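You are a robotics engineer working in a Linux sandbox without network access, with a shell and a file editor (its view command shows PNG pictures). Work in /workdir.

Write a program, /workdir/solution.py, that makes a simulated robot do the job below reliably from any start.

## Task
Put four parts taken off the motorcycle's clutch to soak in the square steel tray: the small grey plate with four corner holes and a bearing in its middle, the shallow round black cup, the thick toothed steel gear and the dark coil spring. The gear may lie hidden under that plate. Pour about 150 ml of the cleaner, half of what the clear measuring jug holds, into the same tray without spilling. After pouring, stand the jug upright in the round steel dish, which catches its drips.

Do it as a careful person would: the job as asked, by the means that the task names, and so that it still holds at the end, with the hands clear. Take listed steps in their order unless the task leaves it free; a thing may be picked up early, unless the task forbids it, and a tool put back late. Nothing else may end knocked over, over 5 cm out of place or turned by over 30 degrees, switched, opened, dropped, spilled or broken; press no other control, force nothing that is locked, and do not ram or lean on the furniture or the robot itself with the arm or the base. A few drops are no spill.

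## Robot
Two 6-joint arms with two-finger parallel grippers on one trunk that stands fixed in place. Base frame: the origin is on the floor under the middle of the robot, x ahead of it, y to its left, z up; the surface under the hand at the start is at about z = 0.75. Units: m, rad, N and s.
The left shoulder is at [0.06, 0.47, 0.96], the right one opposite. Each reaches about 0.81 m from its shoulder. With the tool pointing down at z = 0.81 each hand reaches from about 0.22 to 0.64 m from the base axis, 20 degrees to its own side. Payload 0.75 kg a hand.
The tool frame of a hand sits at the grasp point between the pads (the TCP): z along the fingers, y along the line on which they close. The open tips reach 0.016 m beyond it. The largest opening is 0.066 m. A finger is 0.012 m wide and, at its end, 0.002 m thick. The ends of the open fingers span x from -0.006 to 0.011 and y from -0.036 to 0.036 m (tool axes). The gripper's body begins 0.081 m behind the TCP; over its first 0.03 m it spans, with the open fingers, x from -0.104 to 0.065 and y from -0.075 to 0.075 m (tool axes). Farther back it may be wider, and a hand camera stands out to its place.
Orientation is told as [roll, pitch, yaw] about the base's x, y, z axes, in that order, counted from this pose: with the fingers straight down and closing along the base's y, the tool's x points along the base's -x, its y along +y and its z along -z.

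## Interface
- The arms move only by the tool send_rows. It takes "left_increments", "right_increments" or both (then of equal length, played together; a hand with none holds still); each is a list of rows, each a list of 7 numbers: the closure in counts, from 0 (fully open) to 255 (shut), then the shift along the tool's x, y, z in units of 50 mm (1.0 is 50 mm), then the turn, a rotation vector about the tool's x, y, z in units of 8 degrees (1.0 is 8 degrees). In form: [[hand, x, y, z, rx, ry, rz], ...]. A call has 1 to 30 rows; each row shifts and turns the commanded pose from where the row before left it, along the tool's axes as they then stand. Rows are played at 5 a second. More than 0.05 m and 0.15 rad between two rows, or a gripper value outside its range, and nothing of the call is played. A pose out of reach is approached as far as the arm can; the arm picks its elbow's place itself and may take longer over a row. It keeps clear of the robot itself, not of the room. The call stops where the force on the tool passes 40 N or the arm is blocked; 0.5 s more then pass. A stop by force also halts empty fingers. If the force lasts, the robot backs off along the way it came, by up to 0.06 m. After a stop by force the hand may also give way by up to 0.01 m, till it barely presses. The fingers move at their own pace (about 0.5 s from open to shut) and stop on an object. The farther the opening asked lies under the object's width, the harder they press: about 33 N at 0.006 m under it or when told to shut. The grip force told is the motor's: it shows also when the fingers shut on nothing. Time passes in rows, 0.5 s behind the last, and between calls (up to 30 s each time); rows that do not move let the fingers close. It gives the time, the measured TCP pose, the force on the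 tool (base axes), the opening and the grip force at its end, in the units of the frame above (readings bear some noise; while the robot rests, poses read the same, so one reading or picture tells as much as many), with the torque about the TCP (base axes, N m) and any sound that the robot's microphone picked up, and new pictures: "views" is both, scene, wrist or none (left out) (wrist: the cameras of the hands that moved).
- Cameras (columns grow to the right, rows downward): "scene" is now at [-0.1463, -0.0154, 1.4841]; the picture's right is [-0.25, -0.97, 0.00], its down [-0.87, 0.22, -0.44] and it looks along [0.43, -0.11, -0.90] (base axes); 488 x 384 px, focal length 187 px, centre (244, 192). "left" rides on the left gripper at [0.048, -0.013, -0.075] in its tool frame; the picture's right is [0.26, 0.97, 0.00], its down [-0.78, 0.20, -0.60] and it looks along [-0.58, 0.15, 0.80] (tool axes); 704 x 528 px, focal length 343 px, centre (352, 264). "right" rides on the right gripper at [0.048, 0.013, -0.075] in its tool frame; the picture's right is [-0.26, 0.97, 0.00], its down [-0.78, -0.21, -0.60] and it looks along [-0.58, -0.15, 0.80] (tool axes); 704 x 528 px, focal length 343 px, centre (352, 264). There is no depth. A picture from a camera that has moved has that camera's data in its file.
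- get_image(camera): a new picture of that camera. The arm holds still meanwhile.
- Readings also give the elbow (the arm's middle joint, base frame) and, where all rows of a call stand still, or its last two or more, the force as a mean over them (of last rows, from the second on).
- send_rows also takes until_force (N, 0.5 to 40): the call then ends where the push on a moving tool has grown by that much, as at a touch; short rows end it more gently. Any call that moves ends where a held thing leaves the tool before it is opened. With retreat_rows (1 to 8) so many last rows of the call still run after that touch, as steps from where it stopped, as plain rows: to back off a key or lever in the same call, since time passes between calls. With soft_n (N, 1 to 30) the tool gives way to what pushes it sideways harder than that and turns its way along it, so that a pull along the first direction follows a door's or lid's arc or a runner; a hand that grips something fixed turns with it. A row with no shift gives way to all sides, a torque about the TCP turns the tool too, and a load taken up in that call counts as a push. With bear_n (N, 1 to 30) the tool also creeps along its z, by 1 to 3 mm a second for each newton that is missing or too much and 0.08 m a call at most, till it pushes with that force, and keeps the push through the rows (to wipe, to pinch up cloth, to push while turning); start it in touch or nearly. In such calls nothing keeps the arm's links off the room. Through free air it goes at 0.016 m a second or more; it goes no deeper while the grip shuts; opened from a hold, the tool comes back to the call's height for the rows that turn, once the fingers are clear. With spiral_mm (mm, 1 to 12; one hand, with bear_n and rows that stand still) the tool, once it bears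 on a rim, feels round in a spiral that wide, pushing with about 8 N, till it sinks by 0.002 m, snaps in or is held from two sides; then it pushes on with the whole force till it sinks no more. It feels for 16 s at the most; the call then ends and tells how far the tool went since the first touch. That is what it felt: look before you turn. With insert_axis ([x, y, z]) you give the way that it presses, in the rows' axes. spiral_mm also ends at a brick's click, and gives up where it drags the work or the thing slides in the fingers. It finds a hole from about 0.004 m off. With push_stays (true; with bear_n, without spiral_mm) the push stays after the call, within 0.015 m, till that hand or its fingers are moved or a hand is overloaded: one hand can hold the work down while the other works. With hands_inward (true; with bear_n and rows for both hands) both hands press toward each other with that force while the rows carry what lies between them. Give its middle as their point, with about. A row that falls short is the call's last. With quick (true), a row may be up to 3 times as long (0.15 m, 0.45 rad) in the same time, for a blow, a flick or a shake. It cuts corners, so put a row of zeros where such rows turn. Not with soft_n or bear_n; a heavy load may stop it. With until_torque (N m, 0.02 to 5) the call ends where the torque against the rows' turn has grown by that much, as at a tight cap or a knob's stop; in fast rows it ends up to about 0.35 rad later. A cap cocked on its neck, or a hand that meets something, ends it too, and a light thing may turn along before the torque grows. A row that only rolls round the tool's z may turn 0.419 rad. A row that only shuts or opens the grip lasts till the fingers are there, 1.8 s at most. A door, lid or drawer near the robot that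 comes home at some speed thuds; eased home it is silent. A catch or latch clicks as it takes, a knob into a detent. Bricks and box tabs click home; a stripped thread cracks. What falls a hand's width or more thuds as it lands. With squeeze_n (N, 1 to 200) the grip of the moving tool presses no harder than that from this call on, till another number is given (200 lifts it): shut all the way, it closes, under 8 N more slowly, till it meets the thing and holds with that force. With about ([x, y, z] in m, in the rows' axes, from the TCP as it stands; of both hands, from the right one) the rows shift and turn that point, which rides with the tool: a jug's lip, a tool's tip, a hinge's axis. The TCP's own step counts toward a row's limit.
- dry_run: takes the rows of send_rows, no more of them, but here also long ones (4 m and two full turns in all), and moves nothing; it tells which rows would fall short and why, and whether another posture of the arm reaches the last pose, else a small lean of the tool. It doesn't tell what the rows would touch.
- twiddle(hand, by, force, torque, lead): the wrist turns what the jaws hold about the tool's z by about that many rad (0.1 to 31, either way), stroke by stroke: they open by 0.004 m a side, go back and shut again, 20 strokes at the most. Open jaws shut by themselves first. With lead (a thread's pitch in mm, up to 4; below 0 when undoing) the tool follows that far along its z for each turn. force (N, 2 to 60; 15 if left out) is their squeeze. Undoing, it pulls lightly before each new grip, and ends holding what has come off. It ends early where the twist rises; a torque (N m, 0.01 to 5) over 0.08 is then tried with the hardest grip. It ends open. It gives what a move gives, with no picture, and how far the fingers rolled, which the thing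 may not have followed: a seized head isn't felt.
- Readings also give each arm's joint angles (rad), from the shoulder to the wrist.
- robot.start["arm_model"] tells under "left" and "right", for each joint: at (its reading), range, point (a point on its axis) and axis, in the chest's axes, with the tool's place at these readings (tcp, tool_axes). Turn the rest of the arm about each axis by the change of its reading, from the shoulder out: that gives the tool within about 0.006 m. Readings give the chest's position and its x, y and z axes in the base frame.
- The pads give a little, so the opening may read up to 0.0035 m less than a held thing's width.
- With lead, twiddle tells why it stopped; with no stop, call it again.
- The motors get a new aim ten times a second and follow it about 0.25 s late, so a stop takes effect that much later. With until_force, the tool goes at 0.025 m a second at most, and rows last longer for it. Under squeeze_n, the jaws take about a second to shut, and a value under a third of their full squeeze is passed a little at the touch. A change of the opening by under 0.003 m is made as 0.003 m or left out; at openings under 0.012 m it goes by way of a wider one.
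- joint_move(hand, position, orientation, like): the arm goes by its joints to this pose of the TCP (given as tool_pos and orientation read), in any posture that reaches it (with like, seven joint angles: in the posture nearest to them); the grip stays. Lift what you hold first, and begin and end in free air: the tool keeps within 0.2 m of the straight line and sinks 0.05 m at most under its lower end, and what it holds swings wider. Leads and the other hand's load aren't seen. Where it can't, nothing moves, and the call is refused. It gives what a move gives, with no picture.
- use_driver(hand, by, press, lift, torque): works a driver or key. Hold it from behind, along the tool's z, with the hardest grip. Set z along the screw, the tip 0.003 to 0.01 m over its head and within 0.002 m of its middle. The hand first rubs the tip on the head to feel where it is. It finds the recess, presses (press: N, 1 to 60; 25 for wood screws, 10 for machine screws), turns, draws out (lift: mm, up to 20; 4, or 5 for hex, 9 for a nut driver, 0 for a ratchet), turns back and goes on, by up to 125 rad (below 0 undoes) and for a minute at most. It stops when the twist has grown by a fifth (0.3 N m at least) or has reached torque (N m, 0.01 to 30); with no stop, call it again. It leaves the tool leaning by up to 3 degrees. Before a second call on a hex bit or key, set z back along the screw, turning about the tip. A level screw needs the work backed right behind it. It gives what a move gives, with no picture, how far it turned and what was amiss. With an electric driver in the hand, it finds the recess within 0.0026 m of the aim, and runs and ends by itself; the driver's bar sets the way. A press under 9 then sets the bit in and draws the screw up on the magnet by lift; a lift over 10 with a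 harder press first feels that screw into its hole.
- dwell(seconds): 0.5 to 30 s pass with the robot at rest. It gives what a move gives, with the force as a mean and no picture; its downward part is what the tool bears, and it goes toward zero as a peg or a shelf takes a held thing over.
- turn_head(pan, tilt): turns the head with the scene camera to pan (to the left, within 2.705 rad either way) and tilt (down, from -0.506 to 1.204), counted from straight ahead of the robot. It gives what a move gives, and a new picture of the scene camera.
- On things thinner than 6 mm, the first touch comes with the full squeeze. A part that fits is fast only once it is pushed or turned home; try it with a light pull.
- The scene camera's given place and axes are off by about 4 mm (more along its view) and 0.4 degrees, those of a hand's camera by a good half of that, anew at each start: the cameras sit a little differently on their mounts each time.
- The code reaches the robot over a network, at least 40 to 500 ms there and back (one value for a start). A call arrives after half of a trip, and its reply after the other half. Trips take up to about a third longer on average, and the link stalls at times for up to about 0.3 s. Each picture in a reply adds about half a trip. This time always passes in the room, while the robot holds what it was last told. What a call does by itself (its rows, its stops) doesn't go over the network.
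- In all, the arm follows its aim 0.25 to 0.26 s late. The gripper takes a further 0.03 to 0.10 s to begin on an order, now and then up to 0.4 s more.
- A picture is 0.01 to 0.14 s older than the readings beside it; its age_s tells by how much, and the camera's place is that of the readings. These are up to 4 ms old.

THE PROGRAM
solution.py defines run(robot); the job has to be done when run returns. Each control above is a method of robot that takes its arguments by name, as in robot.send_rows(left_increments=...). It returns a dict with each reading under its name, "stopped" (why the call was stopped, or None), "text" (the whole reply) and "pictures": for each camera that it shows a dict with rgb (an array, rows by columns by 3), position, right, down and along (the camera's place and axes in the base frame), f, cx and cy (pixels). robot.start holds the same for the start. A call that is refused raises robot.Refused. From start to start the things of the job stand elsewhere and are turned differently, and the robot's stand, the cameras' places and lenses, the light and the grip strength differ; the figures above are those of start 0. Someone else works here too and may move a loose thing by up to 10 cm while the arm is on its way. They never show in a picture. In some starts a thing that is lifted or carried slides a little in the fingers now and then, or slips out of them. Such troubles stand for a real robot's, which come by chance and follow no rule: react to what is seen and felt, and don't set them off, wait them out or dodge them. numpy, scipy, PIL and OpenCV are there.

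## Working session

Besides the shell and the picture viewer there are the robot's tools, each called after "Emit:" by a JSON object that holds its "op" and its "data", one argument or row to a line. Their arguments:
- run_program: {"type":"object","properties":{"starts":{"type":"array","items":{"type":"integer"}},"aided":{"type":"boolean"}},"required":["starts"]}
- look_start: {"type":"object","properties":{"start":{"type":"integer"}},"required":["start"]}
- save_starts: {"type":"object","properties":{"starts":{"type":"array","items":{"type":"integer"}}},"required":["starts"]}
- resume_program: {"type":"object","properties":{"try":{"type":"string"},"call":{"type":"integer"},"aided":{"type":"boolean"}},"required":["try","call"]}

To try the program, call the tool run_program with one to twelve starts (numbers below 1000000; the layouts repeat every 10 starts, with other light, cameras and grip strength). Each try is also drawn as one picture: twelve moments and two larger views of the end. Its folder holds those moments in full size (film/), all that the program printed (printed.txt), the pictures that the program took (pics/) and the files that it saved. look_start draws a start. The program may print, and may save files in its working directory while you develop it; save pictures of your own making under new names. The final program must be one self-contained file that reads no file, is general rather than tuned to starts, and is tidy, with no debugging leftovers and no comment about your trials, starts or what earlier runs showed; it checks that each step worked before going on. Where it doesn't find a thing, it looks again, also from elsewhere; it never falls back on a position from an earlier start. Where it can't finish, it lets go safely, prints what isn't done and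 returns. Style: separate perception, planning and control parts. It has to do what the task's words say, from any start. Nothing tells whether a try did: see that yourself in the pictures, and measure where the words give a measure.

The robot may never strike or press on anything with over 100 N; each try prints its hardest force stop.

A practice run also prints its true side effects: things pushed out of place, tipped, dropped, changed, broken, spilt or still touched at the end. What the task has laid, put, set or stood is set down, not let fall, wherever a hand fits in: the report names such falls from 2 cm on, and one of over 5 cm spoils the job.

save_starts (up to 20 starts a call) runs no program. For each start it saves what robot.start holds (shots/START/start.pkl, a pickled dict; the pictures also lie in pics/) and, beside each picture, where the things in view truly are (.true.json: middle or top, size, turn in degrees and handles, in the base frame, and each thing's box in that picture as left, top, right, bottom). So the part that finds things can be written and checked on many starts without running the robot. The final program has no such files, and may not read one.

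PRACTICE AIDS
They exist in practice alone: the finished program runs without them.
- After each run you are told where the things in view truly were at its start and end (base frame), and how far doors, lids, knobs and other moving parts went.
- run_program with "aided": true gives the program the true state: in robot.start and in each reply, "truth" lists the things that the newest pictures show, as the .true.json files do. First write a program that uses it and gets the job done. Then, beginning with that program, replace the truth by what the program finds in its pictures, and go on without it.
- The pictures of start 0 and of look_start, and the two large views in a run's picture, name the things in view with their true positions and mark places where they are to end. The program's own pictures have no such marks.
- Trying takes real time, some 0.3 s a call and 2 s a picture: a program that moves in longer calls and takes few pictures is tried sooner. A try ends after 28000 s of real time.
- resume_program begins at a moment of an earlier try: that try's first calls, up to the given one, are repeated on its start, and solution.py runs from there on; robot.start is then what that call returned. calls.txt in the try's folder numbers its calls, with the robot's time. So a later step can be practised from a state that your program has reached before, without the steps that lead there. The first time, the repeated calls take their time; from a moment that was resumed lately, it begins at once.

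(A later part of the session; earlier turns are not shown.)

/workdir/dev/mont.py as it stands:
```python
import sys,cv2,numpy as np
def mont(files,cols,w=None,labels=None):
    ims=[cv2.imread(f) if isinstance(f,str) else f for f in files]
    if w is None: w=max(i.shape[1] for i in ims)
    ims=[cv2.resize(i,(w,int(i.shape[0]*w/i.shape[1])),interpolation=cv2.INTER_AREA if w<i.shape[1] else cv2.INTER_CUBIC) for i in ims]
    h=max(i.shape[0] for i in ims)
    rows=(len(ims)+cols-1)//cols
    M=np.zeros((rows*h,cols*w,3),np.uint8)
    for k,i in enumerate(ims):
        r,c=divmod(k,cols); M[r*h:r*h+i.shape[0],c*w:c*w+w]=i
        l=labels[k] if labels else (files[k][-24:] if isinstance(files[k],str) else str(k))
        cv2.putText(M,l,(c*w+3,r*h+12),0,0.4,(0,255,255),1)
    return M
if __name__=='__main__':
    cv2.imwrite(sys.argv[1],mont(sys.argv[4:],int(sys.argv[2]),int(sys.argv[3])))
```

View /workdir/out/m.png

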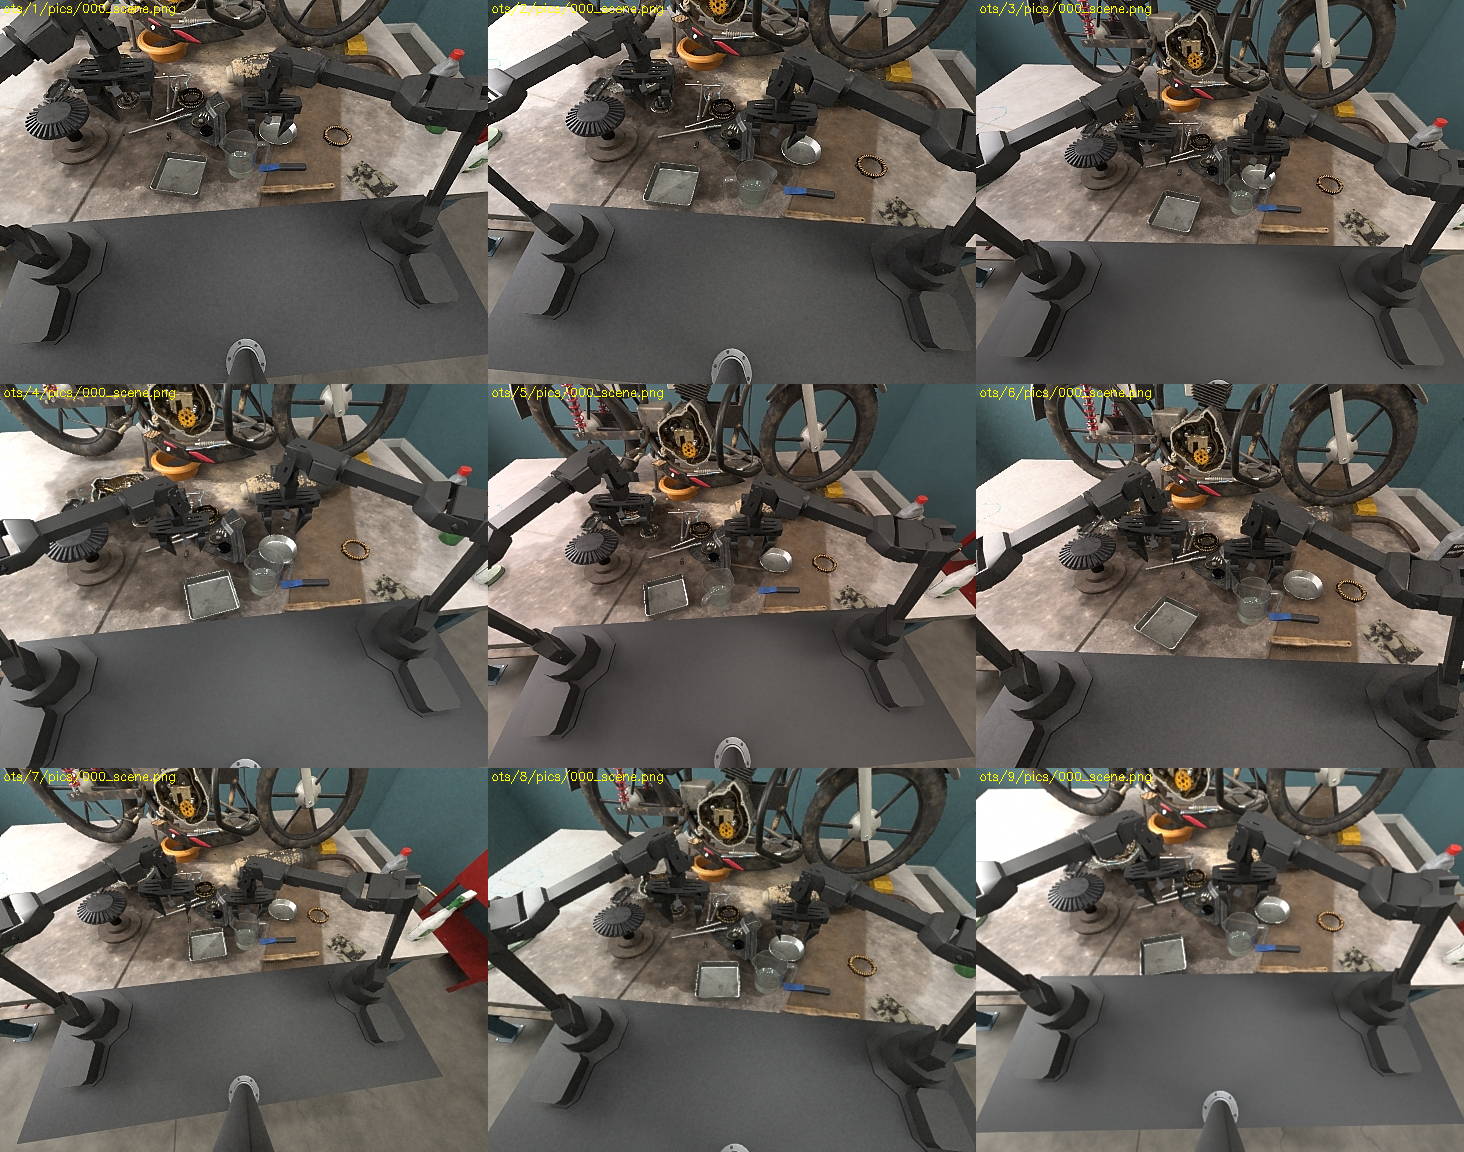

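View /workdir/out/m2.png

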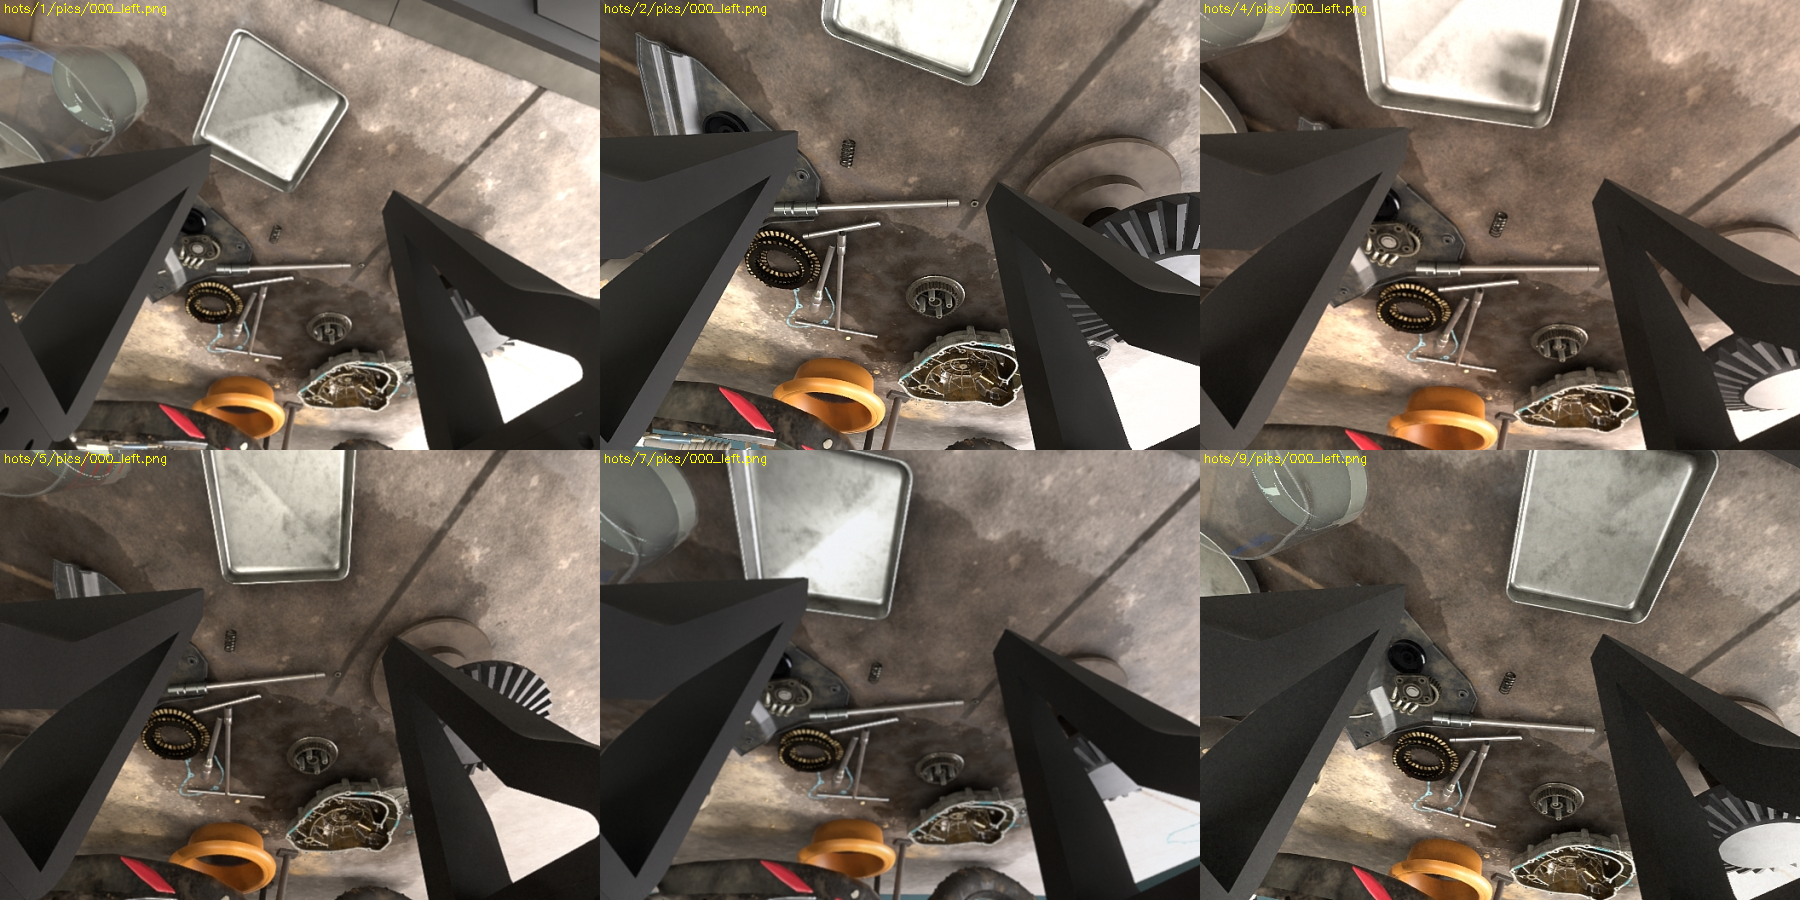

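View /workdir/out/m3.png

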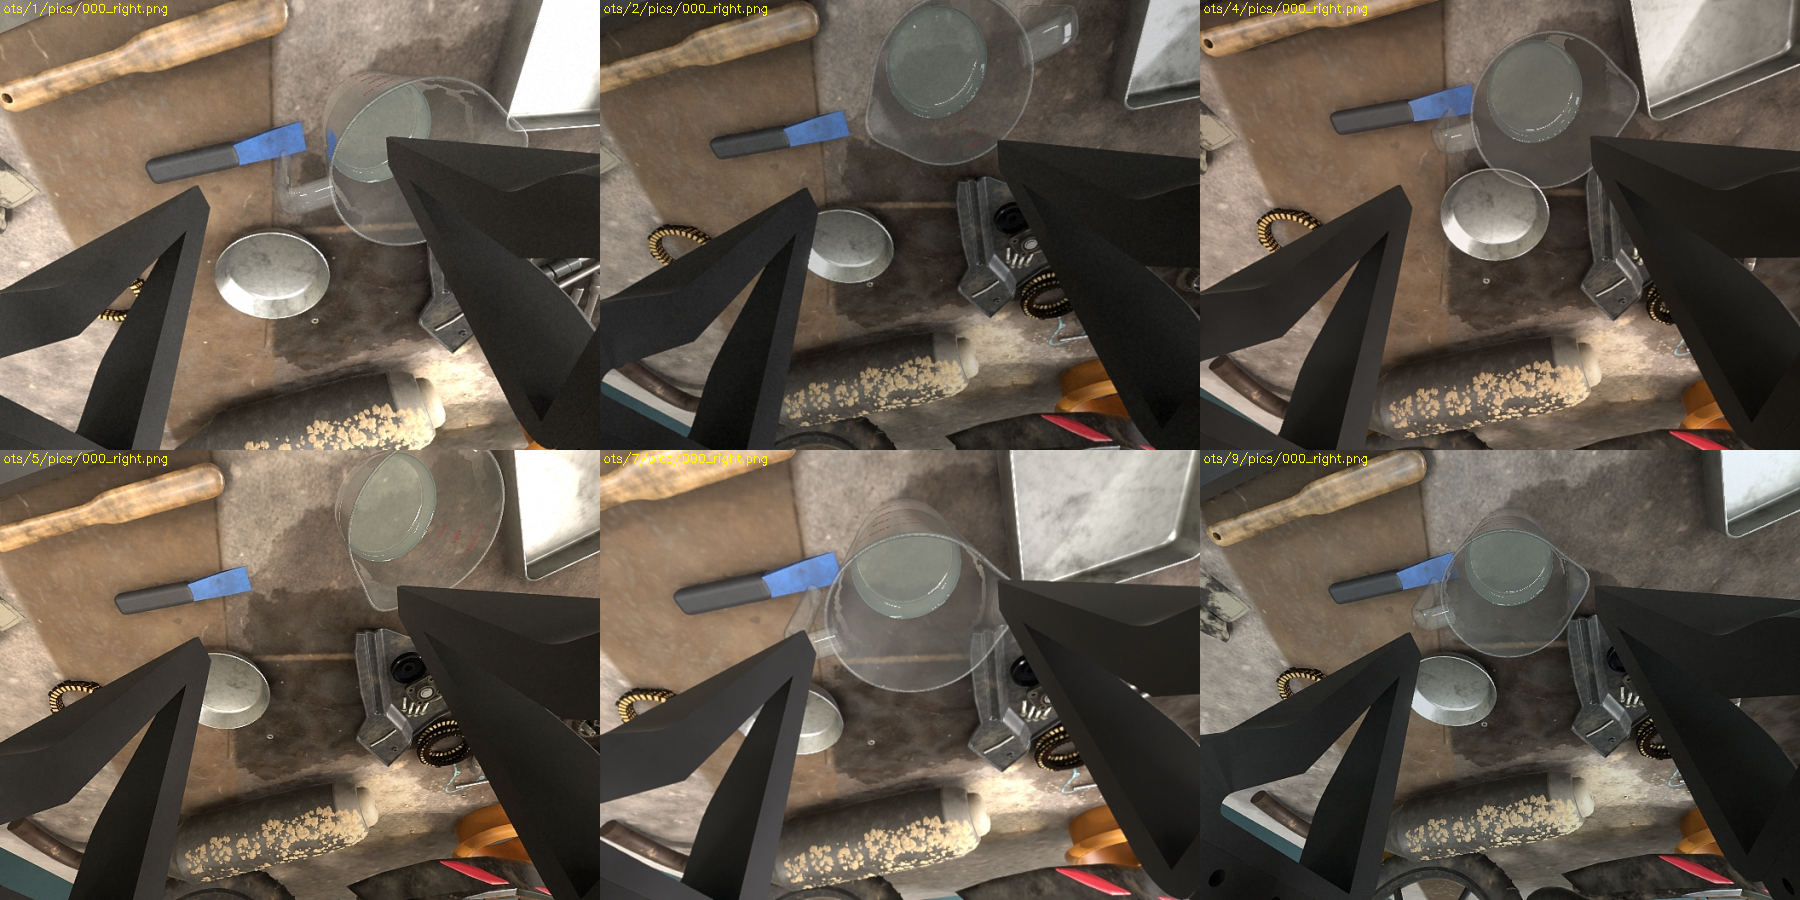

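```bash
cd /workdir; cat > dev/lib0.py <<'E'
import numpy as np, cv2, pickle, math
from scipy.spatial.transform import Rotation as Rot
R0=np.diag([-1.,1.,-1.])
def rpy2R(o): return Rot.from_euler('xyz',o).as_matrix()@R0
def R2rpy(R): return Rot.from_matrix(R@R0).as_euler('xyz')
def expm(v): return Rot.from_rotvec(v).as_matrix()
def logm(R): return Rot.from_matrix(R).as_rotvec()
def tool_R(head,lean,spin=0.):
    "fingers lean outward by lean towards heading head; camera on the inner side"
    return expm([0,0,head])@expm([0,-lean,0])@R0@expm([0,0,spin])
SH={'left':np.array([.06,.47,.96]),'right':np.array([.06,-.47,.96])}
class Bot:
    def __init__(s,robot):
        s.r=robot; s.last=robot.start; s.grip={'left':0,'right':0}; s.log=[('start',None,robot.start)]
    def pose(s,h): return np.array(s.last[h+'_tool_pos']),rpy2R(s.last[h+'_orientation'])
    def call(s,name,**kw):
        r=getattr(s.r,name)(**kw)
        s.log.append((name,kw,r))
        if 'left_tool_pos' in r or 'right_tool_pos' in r: s.last={**s.last,**r}
        return r
    def rows(s,h,p0,R0_,p1,R1,step=.03,turn=.12):
        w=logm(R0_.T@R1); n=int(max(1,np.ceil(np.linalg.norm(p1-p0)/step),np.ceil(np.linalg.norm(w)/turn)))
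        out=[];R=R0_
        for i in range(n):
            d=R.T@(p1-p0)/n
            out.append([s.grip[h]]+list(map(float,d/.05))+list(map(float,w/n/np.radians(8))))
            R=R@expm(w/n)
        return out
    def move(s,h,p,R=None,step=.03,turn=.12,views=None,**kw):
        p0,Rc=s.pose(h)
        if R is None: R=Rc
        rows=s.rows(h,p0,Rc,np.array(p,float),R,step,turn)
        while rows:
            k=dict(kw); k[h+'_increments']=rows[:30]; rows=rows[30:]
            if views and not rows: k['views']=views
            r=s.call('send_rows',**k)
            if r['stopped']: print('STOPPED',r['stopped']); break
        p1,R1=s.pose(h)
        print(h,'->',np.round(p,3),'err mm',np.round((p1-p)*1000,1),'deg',np.round(np.degrees(logm(R1@R.T)),1),'F',s.last[h+'_wrist_force'],'w',s.last[h+'_width'],'t',s.last['time_s'])
        return r
    def setgrip(s,h,g,n=4,**kw):
        s.grip[h]=g
        return s.call('send_rows',**{h+'_increments':[[g,0,0,0,0,0,0]]*n},**kw)
    def pic(s,c): return s.call('get_image',camera=c)
    def save(s): pickle.dump(s.log,open('log.pkl','wb'))
def look_R(h,p,target,up=(0,0,1)):
    "tool rotation whose camera looks at target from about p, picture upright or upside down"
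    sg=1 if h=='left' else -1
    C=np.array([[.26*sg,.97,0],[-.78,.2*sg,-.6],[-.58,.15*sg,.8]]).T
    u,_,v=np.linalg.svd(C);C=u@v
    a=np.array(target)-np.array(p);a/=np.linalg.norm(a)
    d=np.array(up,float);d=d-a*(d@a);d/=np.linalg.norm(d)
    W=np.array([np.cross(d,a),d,a]).T
    R=W@C.T
    return np.array(p)-R@np.array([.048,-.013*sg,-.075]),R
E
cat > dev/e1.py <<'E'
def run(robot):
    b=Bot(robot)
    T={t['name']:t for t in robot.start['truth']} if isinstance(robot.start['truth'],list) else robot.start['truth']
    print(type(robot.start['truth']),robot.start['truth'])
    try:
        r=b.move('right',[.30,-.30,1.05],tool_R(0.3,0))
        print(r.keys()); print(r['text'])
        r=b.move('right',[.30,-.30,1.05],tool_R(0.3,0))
        r=b.move('right',[.30,-.30,1.05],tool_R(0.3,0))
        r=b.pic('scene'); print(r.keys()); print(r['text'])
        for p,lean in [([.50,.15,.92],0),([.55,.13,.86],0),([.59,.10,.82],.3),([.60,.09,.80],.6)]:
            b.move('left',p,tool_R(-.6,lean)); b.move('left',p,tool_R(-.6,lean)); b.pic('left')
        b.move('left',[.56,.1,.92],tool_R(-.6,.4))
        r=b.call('dry_run',left_increments=b.rows('left',*b.pose('left'),np.array([.639,.079,.765]),tool_R(-.6,.4)));print(r)
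        # look straight down at the parts with the flipped hand
        b.move('left',[.58,.1,.92],tool_R(-.6,.4,1.5))
        b.move('left',[.61,.08,.86],tool_R(-.6,.55,3.0)); b.pic('left')
        b.move('left',[.62,.07,.83],tool_R(-.6,.55,3.0)); b.pic('left')
        print(b.last['left_joint angles'])
    finally:
        b.save()
E
cat dev/lib0.py dev/e1.py > solution.py
```

```text
(no output)
```

Emit:
{"op": "run_program", "data": {
  "starts": [0],
  "aided": true
}}

```text
start 0: the program ran to its end; ended at 26 s after 23 calls; force stops 0; side effects: none; picture: runs/002_start0/film.png
truly, at the start (base frame, m): clutch lifter plate middle [0.632, 0.066, 0.774], turned -112.0 degrees; steel soaking tray middle [0.343, 0.172, 0.77], turned -124.0 degrees; oil spinner cup middle [0.585, 0.044, 0.76], turned -90.0 degrees; primary drive gear middle [0.639, 0.079, 0.76], turned -90.0 degrees; used clutch spring middle [0.572, 0.2, 0.759], turned -90.0 degrees; measuring jug middle [0.389, -0.1, 0.822], turned -90.0 degrees; steel bolt dish middle [0.562, -0.216, 0.766], turned -173.0 degrees; wire brush middle [0.265, -0.27, 0.77], turned 88.0 degrees; blue plastic scraper middle [0.374, -0.244, 0.761], turned 85.0 degrees; black side panel middle [0.653, 0.051, 0.762], turned -90.0 degrees; clutch flange bolt middle [0.667, 0.034, 0.757], turned 75.0 degrees; socket extension bar middle [0.644, 0.252, 0.763], turned -90.0 degrees; small washer middle [0.683, -0.225, 0.751], turned -90.0 degrees; clutch flange bolt middle [0.683, 0.045, 0.757], turned 64.0 degrees
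truly, at the end (base frame, m): clutch lifter plate middle [0.632, 0.066, 0.774], turned -112.0 degrees; steel soaking tray middle [0.343, 0.172, 0.77], turned -124.0 degrees; oil spinner cup middle [0.585, 0.044, 0.76], turned -90.0 degrees; primary drive gear middle [0.639, 0.079, 0.76], turned -90.0 degrees; used clutch spring middle [0.572, 0.2, 0.759], turned -90.0 degrees; measuring jug middle [0.389, -0.1, 0.822], turned -90.0 degrees; steel bolt dish middle [0.562, -0.216, 0.766], turned -173.0 degrees; black side panel middle [0.653, 0.051, 0.762], turned -90.0 degrees; clutch flange bolt middle [0.667, 0.034, 0.757], turned 75.0 degrees; clutch flange bolt middle [0.686, 0.071, 0.758], turned 56.0 degrees; clutch flange bolt middle [0.686, 0.057, 0.757], turned 61.0 degrees; clutch flange bolt middle [0.683, 0.045, 0.757], turned 64.0 degrees; steel socket middle [0.681, 0.122, 0.764], turned -163.0 degrees; short steel bar middle [0.706, 0.206, 0.755], turned -90.0 degrees; socket extension bar middle [0.644, 0.252, 0.763], turned -90.0 degrees; worn friction plate middle [0.789, 0.109, 0.757], turned -56.0 degrees
 'centre': [0.585, 0.044, 0.76], 'size': [0.056, 0.056, 0.015], 'yaw': -90.0, 'tilt': 0, 'foot_top_z': [0.753, 0.768]}, {'name': 'primary drive gear', 'centre': [0.639, 0.079, 0.76], 'size': [0.058, 0.057, 0.015], 'yaw': -90.0, 'tilt': 0, 'foot_top_z': [0.753, 0.768]}, {'name': 'measuring jug', 'centre': [0.389, -0.1, 0.822], 'size': [0.173, 0.12, 0.145], 'yaw': -90.0, 'tilt': 0, 'foot_top_z': [0.75, 0.895], 'handles': [[0.389, -0.18, 0.83]]}, {'name': 'steel bolt dish', 'centre': [0.562, -0.216, 0.766], 'size': [0.156, 0.152, 0.031], 'yaw': -173.0, 'tilt': 0, 'foot_top_z': [0.75, 0.781]}, {'name': 'black side panel', 'centre': [0.653, 0.051, 0.762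], 'size': [0.231, 0.329, 0.024], 'yaw': -90.0, 'tilt': 0, 'foot_top_z': [0.75, 0.774]}, {'name': 'steel socket', 'centre': [0.681, 0.122, 0.764], 'size': [0.023, 0.023, 0.028], 'yaw': -163.0, 'tilt': 90, 'foot_top_z': [0.75, 0.778]}, {'name': 'clutch flange bolt', 'centre': [0.667, 0.034, 0.757], 'size': [0.012, 0.01, 0.032], 'yaw': 75.0, 'tilt': 85, 'foot_top_z': [0.748, 0.767]}, {'name': 'clutch flange bolt', 'centre': [0.686, 0.071, 0.758], 'size': [0.012, 0.01, 0.032], 'yaw': 56.0, 'tilt': 85, 'foot_top_z': [0.748, 0.767]}, {'name': 'clutch flange bolt', 'centre': [0.686, 0.057, 0.757], 'size': [0.012, 0.01, 0.032], 'yaw': 61.0, 'tilt': 85, 'foot_top_z': [0.748, 0.767]}, {'name': 'clutch flange bolt', 'centre': [0.683, 0.045, 0.757], 'size': [0.012, 0.01, 0.032], 'yaw': 64.0, 'tilt': 85, 'foot_top_z': [0.748, 0.767]}, {'name': 'socket extension bar', 'centre': [0.644, 0.252, 0.763], 'size': [0.236, 0.087, 0.027], 'yaw': -90.0, 'tilt': 1, 'foot_top_z': [0.748, 0.779]}, {'name': 'short steel bar', 'centre': [0.706, 0.206, 0.755], 'size': [0.122, 0.071, 0.01], 'yaw': -90.0, 'tilt': 7, 'foot_top_z': [0.743, 0.767]}, {'name': 'worn friction plate', 'centre': [0.789, 0.109, 0.757], 'size': [0.109, 0.109, 0.003], 'yaw': -56.0, 'tilt': 0, 'foot_top_z': [0.756, 0.759]}, {'name': 'wire brush', 'centre': [0.265, -0.27, 0.77], 'size': [0.266, 0.03, 0.04], 'yaw': 88.0, 'tilt': 0, 'foot_top_z': [0.75, 0.79], 'handles': [[0.262, -0.346, 0.783]]}], 'pictures': {}}
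left -> [0.58 0.1  0.92] err mm [ 0.9 -4.2 28.6] deg [-1.3 -1.8 -0.2] F [-23.7, 16.4, -5.4] w 0.066 t 21.2
left -> [0.61 0.08 0.86] err mm [ 0.9 -0.3  1.8] deg [-0.   0.3  0.2] F [-6.5, 1.9, 3.8] w 0.066 t 24.5
left -> [0.62 0.07 0.83] err mm [ 1.1  2.9 -3.4] deg [ 0.1  0.1 -0.2] F [-22.9, 17.0, 1.8] w 0.066 t 26.0
[0.618, 1.047, 0.0, 0.728, -0.01, 0.819, -2.981]
```

```bash
cd /workdir; ls -R runs/002_start0 | head -60; cut -c1-900 runs/002_start0/printed.txt; cat runs/002_start0/calls.txt | cut -c1-200
```

```text
runs/002_start0:
calls.txt
film
film.png
log.pkl
pics
printed.txt
solution.py

runs/002_start0/film:
00_0s.png
01_0s.png
02_4s.png
03_4s.png
04_9s.png
05_9s.png
06_14s.png
07_14s.png
08_21s.png
09_21s.png
10_26s.png
11_26s.png

runs/002_start0/pics:
000_left.json
000_left.png
000_right.json
000_right.png
000_scene.json
000_scene.png
004_scene.json
004_scene.png
007_left.json
007_left.png
011_left.json
011_left.png
014_left.json
014_left.png
018_left.json
018_left.png
024_left.json
024_left.png
026_left.json
026_left.png
<class 'list'> [{'name': 'clutch lifter plate', 'centre': [0.632, 0.066, 0.774], 'size': [0.068, 0.068, 0.012], 'yaw': -112.0, 'tilt': 0, 'foot_top_z': [0.768, 0.78]}, {'name': 'steel soaking tray', 'centre': [0.343, 0.172, 0.77], 'size': [0.17, 0.17, 0.04], 'yaw': -124.0, 'tilt': 0, 'foot_top_z': [0.75, 0.79]}, {'name': 'oil spinner cup', 'centre': [0.585, 0.044, 0.76], 'size': [0.056, 0.056, 0.015], 'yaw': -90.0, 'tilt': 0, 'foot_top_z': [0.753, 0.768]}, {'name': 'primary drive gear', 'centre': [0.639, 0.079, 0.76], 'size': [0.058, 0.057, 0.015], 'yaw': -90.0, 'tilt': 0, 'foot_top_z': [0.753, 0.768]}, {'name': 'used clutch spring', 'centre': [0.572, 0.2, 0.759], 'size': [0.018, 0.018, 0.034], 'yaw': -90.0, 'tilt': 90, 'foot_top_z': [0.748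, 0.77]}, {'name': 'measuring jug', 'centre': [0.389, -0.1, 0.822], 'size': [0.173, 0.12, 0.145], 'yaw': -90.0, 'tilt': 0, 'foot_top_z': [0.75, 0.895]
right -> [ 0.3  -0.3   1.05] err mm [ 2.4  2.4 -3. ] deg [ 0.1  0.  -0.2] F [10.2, 8.4, 3.7] w 0.066 t 2.1
dict_keys(['stopped', 'text', 'time_s', 'left_tool_pos', 'left_orientation', 'left_wrist_force', 'left_moment', 'left_width', 'left_grasp_force', 'left_joint angles', 'left_elbow', 'right_tool_pos', 'right_orientation', 'right_wrist_force', 'right_moment', 'right_width', 'right_grasp_force', 'right_joint angles', 'right_elbow', "right joints allow a turn about the tool's z of", 'chest position', 'chest axes', 'head pan, tilt', 'truth', 'pictures'])
time_s: 2.1
left_tool_pos: [0.3188, 0.1558, 1.0365]
left_orientation: [0.012, 0.005, 0.0]
left_wrist_force: [-0.1, 1.5, -2.7]
left_moment: [-0.21, -0.11, -0.02]
left_width: 0.066
left_grasp_force: 0.1
left_joint angles: [0.883, 0.171, 0.0, 1.431, -0.003, 1.553, 0.881]
left_elbow: [0.13, 0.385, 1.246]
right_tool_pos: [0.3024, -0.2976, 1.047]
right_orientation: [0.002, 0.0, 0.297]
right_wrist_force: [10.2, 8.4, 3.7]
right_moment: [0.09, -0.37, -0.03]
right_width: 0.066
right_grasp_force: 0.0
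right_joint angles: [0.618, -0.202, 0.0, 1.838, 0.002, 1.506, 0.319]
right_elbow: [0.058, -0.4711, 1.2659]
right joints allow a turn about the tool's z of: [2.618, -3.316]
chest position: [-0.0001, 0.0001, 0.9599]
chest axes: [[1.0, 0.0, 0.0], [0.0, 1.0, 0.0], [0.0, 0.0, 1.0]]
head pan, tilt: [-0.25, 1.114]
right -> [ 0.3  -0.3   1.05] err mm [-0.2 -0.9 -0.2] deg [ 0.1  0.1 -0.2] F [9.2, 8.1, 2.2] w 0.066 t 3.0
right -> [ 0.3  -0.3   1.05] err mm [-0.5 -0.8 -0.2] deg [ 0.1  0.1 -0. ] F [8.2, 4.7, 1.5] w 0.066 t 3.9
dict_keys(['stopped', 'text', 'taken', 'truth', 'pictures'])
taken
left -> [0.5  0.15 0.92] err mm [-2.3 -0.5  2. ] deg [-0.2  0.2  0.4] F [-20.5, 13.7, -4.2] w 0.066 t 6.6
left -> [0.5  0.15 0.92] err mm [ 0.5 -0.7 -0.2] deg [-0.1  0.1 -0.1] F [-20.9, 14.3, -4.6] w 0.066 t 7.5
left -> [0.55 0.13 0.86] err mm [-1.1 -2.5 -0.1] deg [ 0.   0.  -0.2] F [-10.7, 6.7, 1.1] w 0.066 t 9.2
left -> [0.55 0.13 0.86] err mm [ 0.   0.9 -7.5] deg [ 0.4  0.6 -0.2] F [5.9, -3.7, 2.3] w 0.066 t 10.3
left -> [0.59 0.1  0.82] err mm [ -2.1   5.2 -17.8] deg [1.  1.6 0.3] F [28.7, -20.1, -3.7] w 0.066 t 11.9
left -> [0.59 0.1  0.82] err mm [ 0.8  1.6 -3.5] deg [ 0.2 -0.   0.1] F [2.0, -0.8, -7.8] w 0.066 t 12.9
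left -> [0.6  0.09 0.8 ] err mm [ 0.6 -0.7  4.1] deg [-0.3 -0.2 -0.1] F [22.2, -15.6, -8.2] w 0.066 t 14.5
left -> [0.6  0.09 0.8 ] err mm [ 0.3 -1.3  4.3] deg [-0.4 -0.4 -0. ] F [13.6, -8.1, -4.4] w 0.066 t 15.6
left -> [0.56 0.1  0.92] err mm [-3.   2.5 -7.4] deg [ 0.4 -0.   0.2] F [-0.5, 0.6, -8.0] w 0.066 t 17.7
{'stopped': None, 'text': 'left hand would fall short: row 5, 6 (row 5: joint 2 at its end (1 is at the shoulder); short by 0.01 m and 0.0 rad; no clear posture reaches the last pose from here; it does with the tool turned by [-0.297, -0.436, 0.0] rad about the base axes)', 'left hand would fall short': 'row 5, 6 (row 5: joint 2 at its end (1 is at the shoulder); short by 0.01 m and 0.0 rad; no clear posture reaches the last pose from here; it does with the tool turned by [-0.297, -0.436, 0.0] rad about the base axes)', 'truth': [{'name': 'clutch lifter plate', 'centre': [0.632, 0.066, 0.774], 'size': [0.068, 0.068, 0.012], 'yaw': -112.0, 'tilt': 0, 'foot_top_z': [0.768, 0.78]}, {'name': 'steel soaking tray', 'centre': [0.343, 0.172, 0.77], 'size': [0.17, 0.17, 0.04], 'yaw': -124.0, 'tilt': 0, 'foot_top_z': [0.75, 0.79]}, {'name': 'oil spinner cup', 'centre': [0.585, 0.044, 0.76], 'size'
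left -> [0.58 0.1  0.92] err mm [ 0.9 -4.2 28.6] deg [-1.3 -1.8 -0.2] F [-23.7, 16.4, -5.4] w 0.066 t 21.2
left -> [0.61 0.08 0.86] err mm [ 0.9 -0.3  1.8] deg [-0.   0.3  0.2] F [-6.5, 1.9, 3.8] w 0.066 t 24.5
left -> [0.62 0.07 0.83] err mm [ 1.1  2.9 -3.4] deg [ 0.1  0.1 -0.2] F [-22.9, 17.0, 1.8] w 0.066 t 26.0
[0.618, 1.047, 0.0, 0.728, -0.01, 0.819, -2.981]
1 2.1 s send_rows
2 3.0 s send_rows
3 3.9 s send_rows
4 4.2 s get_image
5 6.6 s send_rows
6 7.5 s send_rows
7 7.7 s get_image
8 9.2 s send_rows
9 10.3 s send_rows
10 10.5 s get_image
11 11.9 s send_rows
12 12.9 s send_rows
13 13.1 s get_image
14 14.5 s send_rows
15 15.6 s send_rows
16 15.8 s get_image
17 17.7 s send_rows
18 17.9 s dry_run
19 21.2 s send_rows
20 24.5 s send_rows
21 24.8 s get_image
22 26.0 s send_rows
23 26.2 s get_image
```

```bash
cd /workdir; python3 dev/mont.py out/m.png 2 704 runs/002_start0/pics/{007,011,014,018,024,026}_left.png
```

```text
(no output)
```

View /workdir/out/m.png

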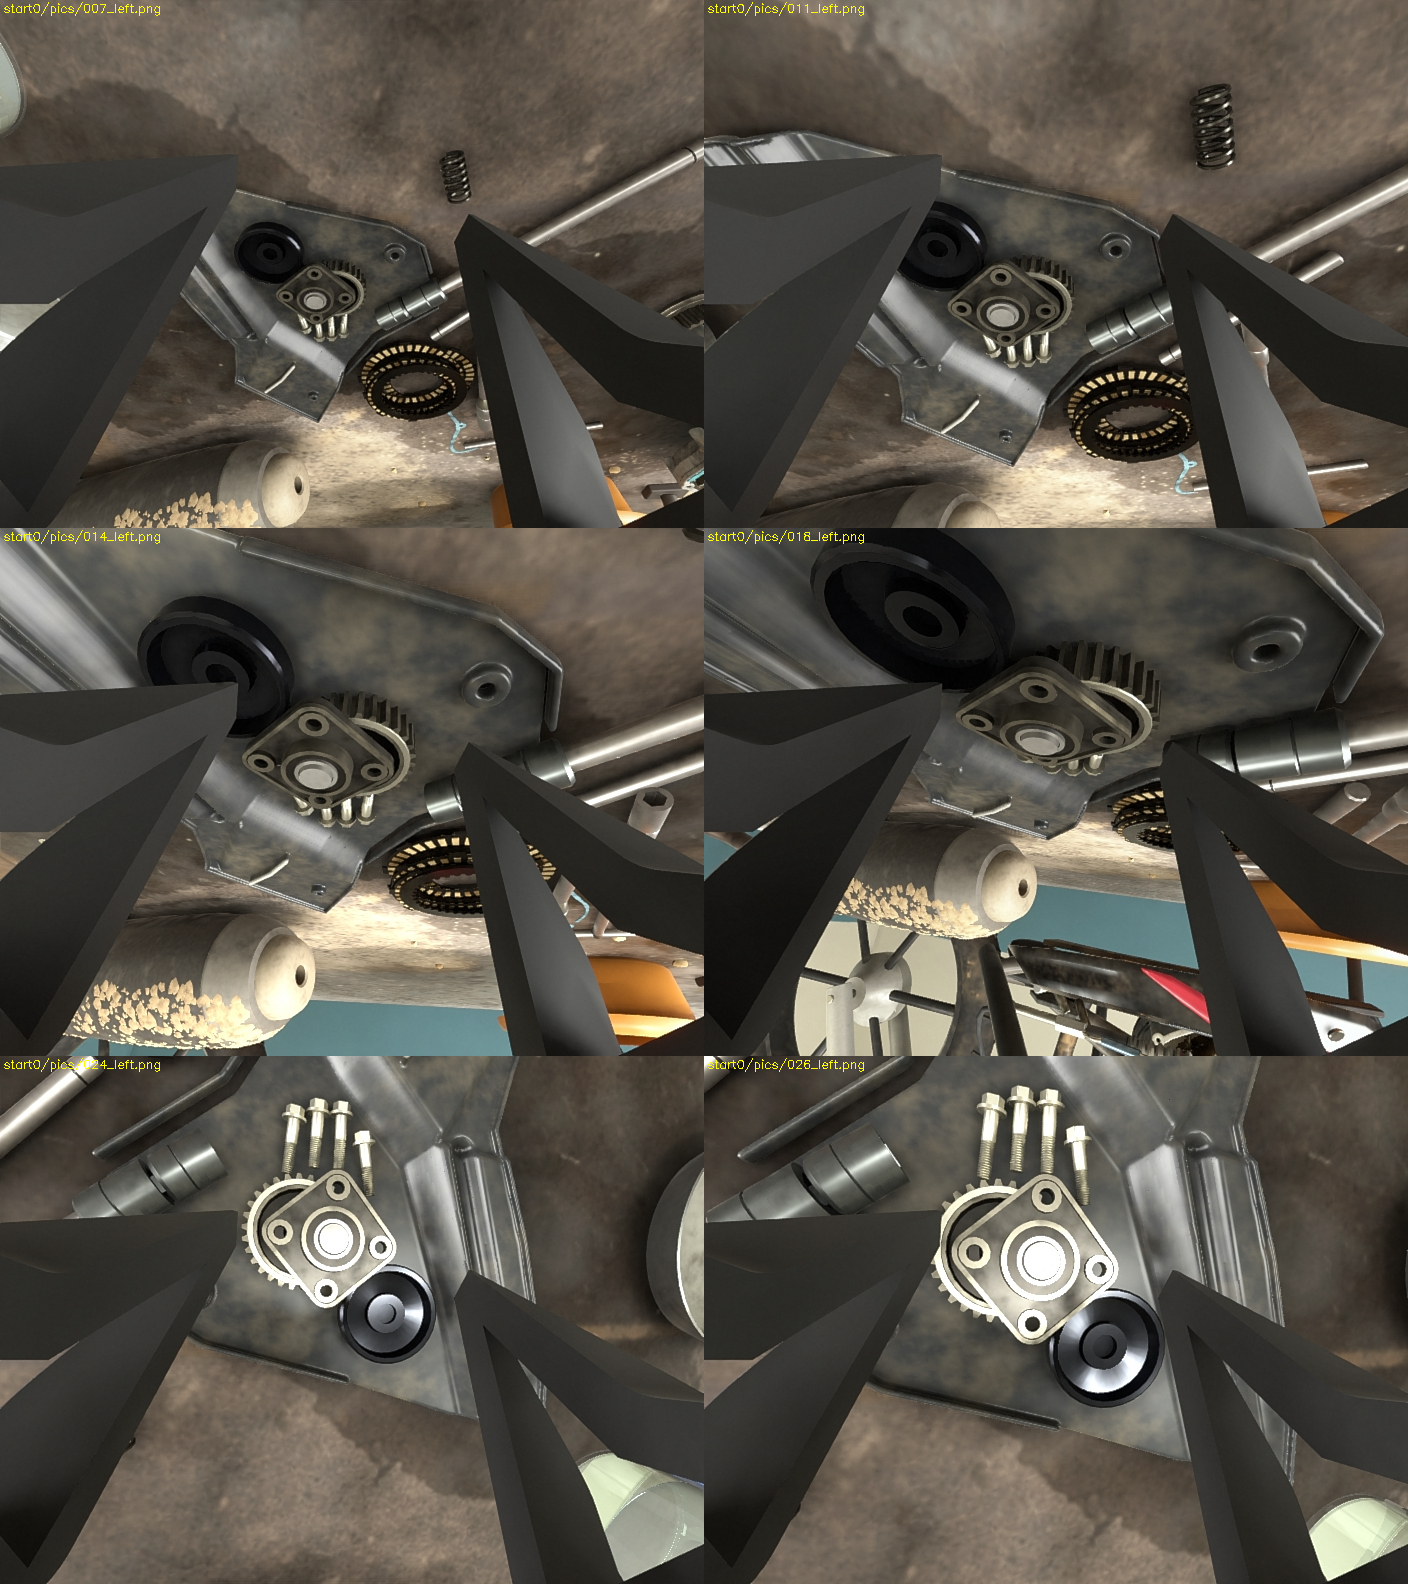

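View /workdir/runs/002_start0/film.png

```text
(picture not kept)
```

```bash
cd /workdir; cat >> dev/lib0.py <<'E'
def fk(model,q):
    R=np.eye(3);t=np.zeros(3)
    for i in range(7):
        a=np.array(model['axis'][i]);
        if not a.any(): continue
        pt=np.array(model['point'][i]);Ri=expm(a/np.linalg.norm(a)*(q[i]-model['at'][i]))
        t=t+R@(pt-Ri@pt);R=R@Ri
    return R@np.array(model['tcp'])+t+[0,0,.96],R@np.array(model['tool_axes']).T
E
cat > dev/e2.py <<'E'
def run(robot):
    b=Bot(robot)
    try:
        b.move('left',[.30,.35,1.05],tool_R(-.3,0))
        b.call('turn_head',pan=0.,tilt=.9)
        # right hand circles the jug
        for p,R in [([.33,-.2,1.0],tool_R(.7,0)),([.30,-.27,.93],tool_R(.9,.2)),([.33,-.26,.88],tool_R(1.2,.5)),([.37,-.24,.85],tool_R(1.5,.7)),([.33,-.27,.86],tool_R(.9,.7)),([.28,-.22,.86],tool_R(.6,.6)),([.27,-.16,.86],tool_R(.35,.5)),([.25,-.12,.88],tool_R(.1,.4))]:
            b.move('right',p,R); b.move('right',p,R); b.pic('right')
        b.move('right',[.28,-.2,1.05],tool_R(.5,0))
        for p,R in [([.36,-.12,1.03],tool_R(.5,-.4)),([.42,-.2,1.0],tool_R(.5,0)),([.50,-.23,.92],tool_R(.5,0)),([.53,-.23,.86],tool_R(.5,-.2))]:
            b.move('right',p,R); b.move('right',p,R); b.pic('right')
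        b.move('right',[.4,-.3,1.05],tool_R(.5,0))
        for p,R in [([.32,.2,.98],tool_R(-.8,-.4)),([.30,.22,.9],tool_R(-.8,0)),([.30,.18,.86],tool_R(-1.3,.6))]:
            b.move('left',p,R); b.move('left',p,R); b.pic('left')
        # hands look at each other
        b.move('left',[.30,.2,1.0],tool_R(-1.3,.3))
        b.move('left',[.35,.10,1.0],tool_R(-1.57,0,1.57))
        b.move('right',[.35,-.14,1.05],tool_R(1.57,.95)); b.pic('right'); b.pic('scene')
        b.setgrip('left',255); b.pic('right'); b.pic('left')
        b.move('left',[.35,.10,1.0],tool_R(-1.57,0,0)); b.setgrip('left',0); b.pic('right')
        for g in [40,80,120,160,200,230]:
            b.setgrip('left',g); print(g,b.last['left_width'])
        b.setgrip('right',255); b.pic('right')
    finally:
        b.save()
E
cat dev/lib0.py dev/e2.py > solution.py
```

```text
(no output)
```

Emit:
{"op": "run_program", "data": {
  "starts": [0],
  "aided": true
}}

```text
start 0: the program ran to its end; ended at 79 s after 68 calls; force stops 0; side effects: none; picture: runs/003_start0/film.png
truly, at the start (base frame, m): clutch lifter plate middle [0.632, 0.066, 0.774], turned -112.0 degrees; steel soaking tray middle [0.343, 0.172, 0.77], turned -124.0 degrees; oil spinner cup middle [0.585, 0.044, 0.76], turned -90.0 degrees; primary drive gear middle [0.639, 0.079, 0.76], turned -90.0 degrees; used clutch spring middle [0.572, 0.2, 0.759], turned -90.0 degrees; measuring jug middle [0.389, -0.1, 0.822], turned -90.0 degrees; steel bolt dish middle [0.562, -0.216, 0.766], turned -173.0 degrees; wire brush middle [0.265, -0.27, 0.77], turned 88.0 degrees; blue plastic scraper middle [0.374, -0.244, 0.761], turned 85.0 degrees; black side panel middle [0.653, 0.051, 0.762], turned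 -90.0 degrees; clutch flange bolt middle [0.667, 0.034, 0.757], turned 75.0 degrees; socket extension bar middle [0.644, 0.252, 0.763], turned -90.0 degrees; small washer middle [0.683, -0.225, 0.751], turned -90.0 degrees; clutch flange bolt middle [0.683, 0.045, 0.757], turned 64.0 degrees
truly, at the end (base frame, m): clutch lifter plate middle [0.632, 0.066, 0.774], turned -112.0 degrees; steel soaking tray middle [0.343, 0.172, 0.77], turned -124.0 degrees; oil spinner cup middle [0.585, 0.044, 0.76], turned -90.0 degrees; primary drive gear middle [0.639, 0.079, 0.76], turned -90.0 degrees; measuring jug middle [0.389, -0.1, 0.822], turned -90.0 degrees; steel bolt dish middle [0.562, -0.216, 0.766], turned -173.0 degrees; blue plastic scraper middle [0.374, -0.244, 0.761], turned 85.0 degrees; wire brush middle [0.265, -0.27, 0.77], turned 88.0 degrees; new friction plate middle [0.515, -0.498, 0.76], turned -57.0 degrees; new friction plate middle [0.515, -0.497, 0.757], turned -68.0 degrees; new friction plate middle [0.515, -0.496, 0.754], turned -79.0 degrees; new friction plate middle [0.515, -0.495, 0.751], turned -90.0 degrees; black side panel middle [0.653, 0.051, 0.762], turned -90.0 degrees; clutch flange bolt middle [0.667, 0.034, 0.757], turned 75.0 degrees; oily grey rag middle [0.29, -0.55, 0.758], its own corners [[0.351, -0.473, 0.751], [0.385, -0.562, 0.751], [0.261, -0.656, 0.751], [0.201, -0.539, 0.749]], 72% lying open; socket extension bar middle [0.644, 0.252, 0.763], turned -90.0 degrees

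right -> [ 0.25 -0.12  0.88] err mm [ 3.2 -3.1  6. ] deg [-0.1 -1.2  0.4] F [-2.6, -11.9, -0.1] w 0.066 t 25.3
right -> [ 0.25 -0.12  0.88] err mm [-0.7  0.1 -1. ] deg [-0.2 -0.  -0.6] F [-3.7, -12.3, 2.2] w 0.066 t 26.2
right -> [ 0.28 -0.2   1.05] err mm [ -7.5  19.7 -44.1] deg [-0.7 -5.1 -4.1] F [-0.4, 1.9, -7.6] w 0.066 t 28.4
right -> [ 0.36 -0.12  1.03] err mm [-80.9 -55.8 -10.3] deg [  9.1 -25.1  -3.2] F [-7.3, -9.6, -5.3] w 0.066 t 29.3
right -> [ 0.36 -0.12  1.03] err mm [-69.6 -48.6  -9.2] deg [  7.1 -23.6  -2.4] F [-8.8, -10.9, -5.6] w 0.066 t 30.3
right -> [ 0.42 -0.2   1.  ] err mm [-61.9  12.8   7.5] deg [-3.6 -2.9 -1.9] F [-10.9, -9.6, -3.5] w 0.066 t 32.0
right -> [ 0.42 -0.2   1.  ] err mm [-28.7   8.2   4.1] deg [-3.4 -3.1 -0.7] F [-12.0, -10.1, -5.0] w 0.066 t 33.2
right -> [ 0.5  -0.23  0.92] err mm [-53.8  18.1  40.6] deg [-3.8 -2.7 -0.5] F [-14.2, -8.5, -1.8] w 0.066 t 35.0
right -> [ 0.5  -0.23  0.92] err mm [-26.8   9.4  19.3] deg [-3.8 -2.7  0.2] F [-14.4, -8.6, -1.4] w 0.066 t 36.2
right -> [ 0.53 -0.23  0.86] err mm [-48.4   9.5  69.2] deg [  1.3 -11.9   0.4] F [-16.7, -10.3, -3.4] w 0.066 t 37.4
right -> [ 0.53 -0.23  0.86] err mm [-39.1   7.8  54.5] deg [  0.1 -10.   -0.4] F [-17.4, -11.2, -2.5] w 0.066 t 38.4
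right -> [ 0.4  -0.3   1.05] err mm [  60.6   57.6 -104.9] deg [-5.7  0.5 -1. ] F [17.5, 10.8, -1.3] w 0.066 t 40.0
left -> [0.32 0.2  0.98] err mm [-0.3  3.6  4.1] deg [-0.2 -0.4  0.4] F [-10.4, 10.9, -4.0] w 0.066 t 42.0
left -> [0.32 0.2  0.98] err mm [ 0.1 -1.2  0.2] deg [ 0.4  0.  -0.2] F [-11.2, 12.5, -4.7] w 0.066 t 42.9
left -> [0.3  0.22 0.9 ] err mm [ 0.8 -2.4 -6.7] deg [ 1.2  1.1 -0.3] F [8.7, -10.9, -2.7] w 0.066 t 44.8
left -> [0.3  0.22 0.9 ] err mm [-0.8  0.7 -1.1] deg [-0.3 -0.1  0.1] F [9.4, -10.9, -1.5] w 0.066 t 45.7
left -> [0.3  0.18 0.86] err mm [ 0.8 -3.1 13.6] deg [-1.2 -1.8 -0.6] F [0.3, -0.6, 4.3] w 0.066 t 48.1
left -> [0.3  0.18 0.86] err mm [ 0.6  0.1 -0.4] deg [-0.5  0.1  0.3] F [-0.2, 0.1, 2.3] w 0.066 t 49.2
left -> [0.3 0.2 1. ] err mm [ -0.2   1.4 -16.5] deg [1.7 1.8 0.3] F [1.7, -0.1, -8.6] w 0.066 t 51.2
left -> [0.35 0.1  1.  ] err mm [ 0.   0.7 14.6] deg [-1.1 -1.   0.6] F [-10.4, 14.8, -7.3] w 0.066 t 55.2
right -> [ 0.35 -0.14  1.05] err mm [ 109.4 -102.9 -103.1] deg [-53.7  27.1 -59. ] F [17.5, 10.5, 0.7] w 0.066 t 56.1
left -> [0.35 0.1  1.  ] err mm [ 0.8 -0.1  4.2] deg [-0.3 -0.4 -0.5] F [1.6, -3.5, 5.2] w 0.0 t 63.2
40 0.0559
80 0.0451
120 0.035
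160 0.0251
200 0.014
230 0.006
```

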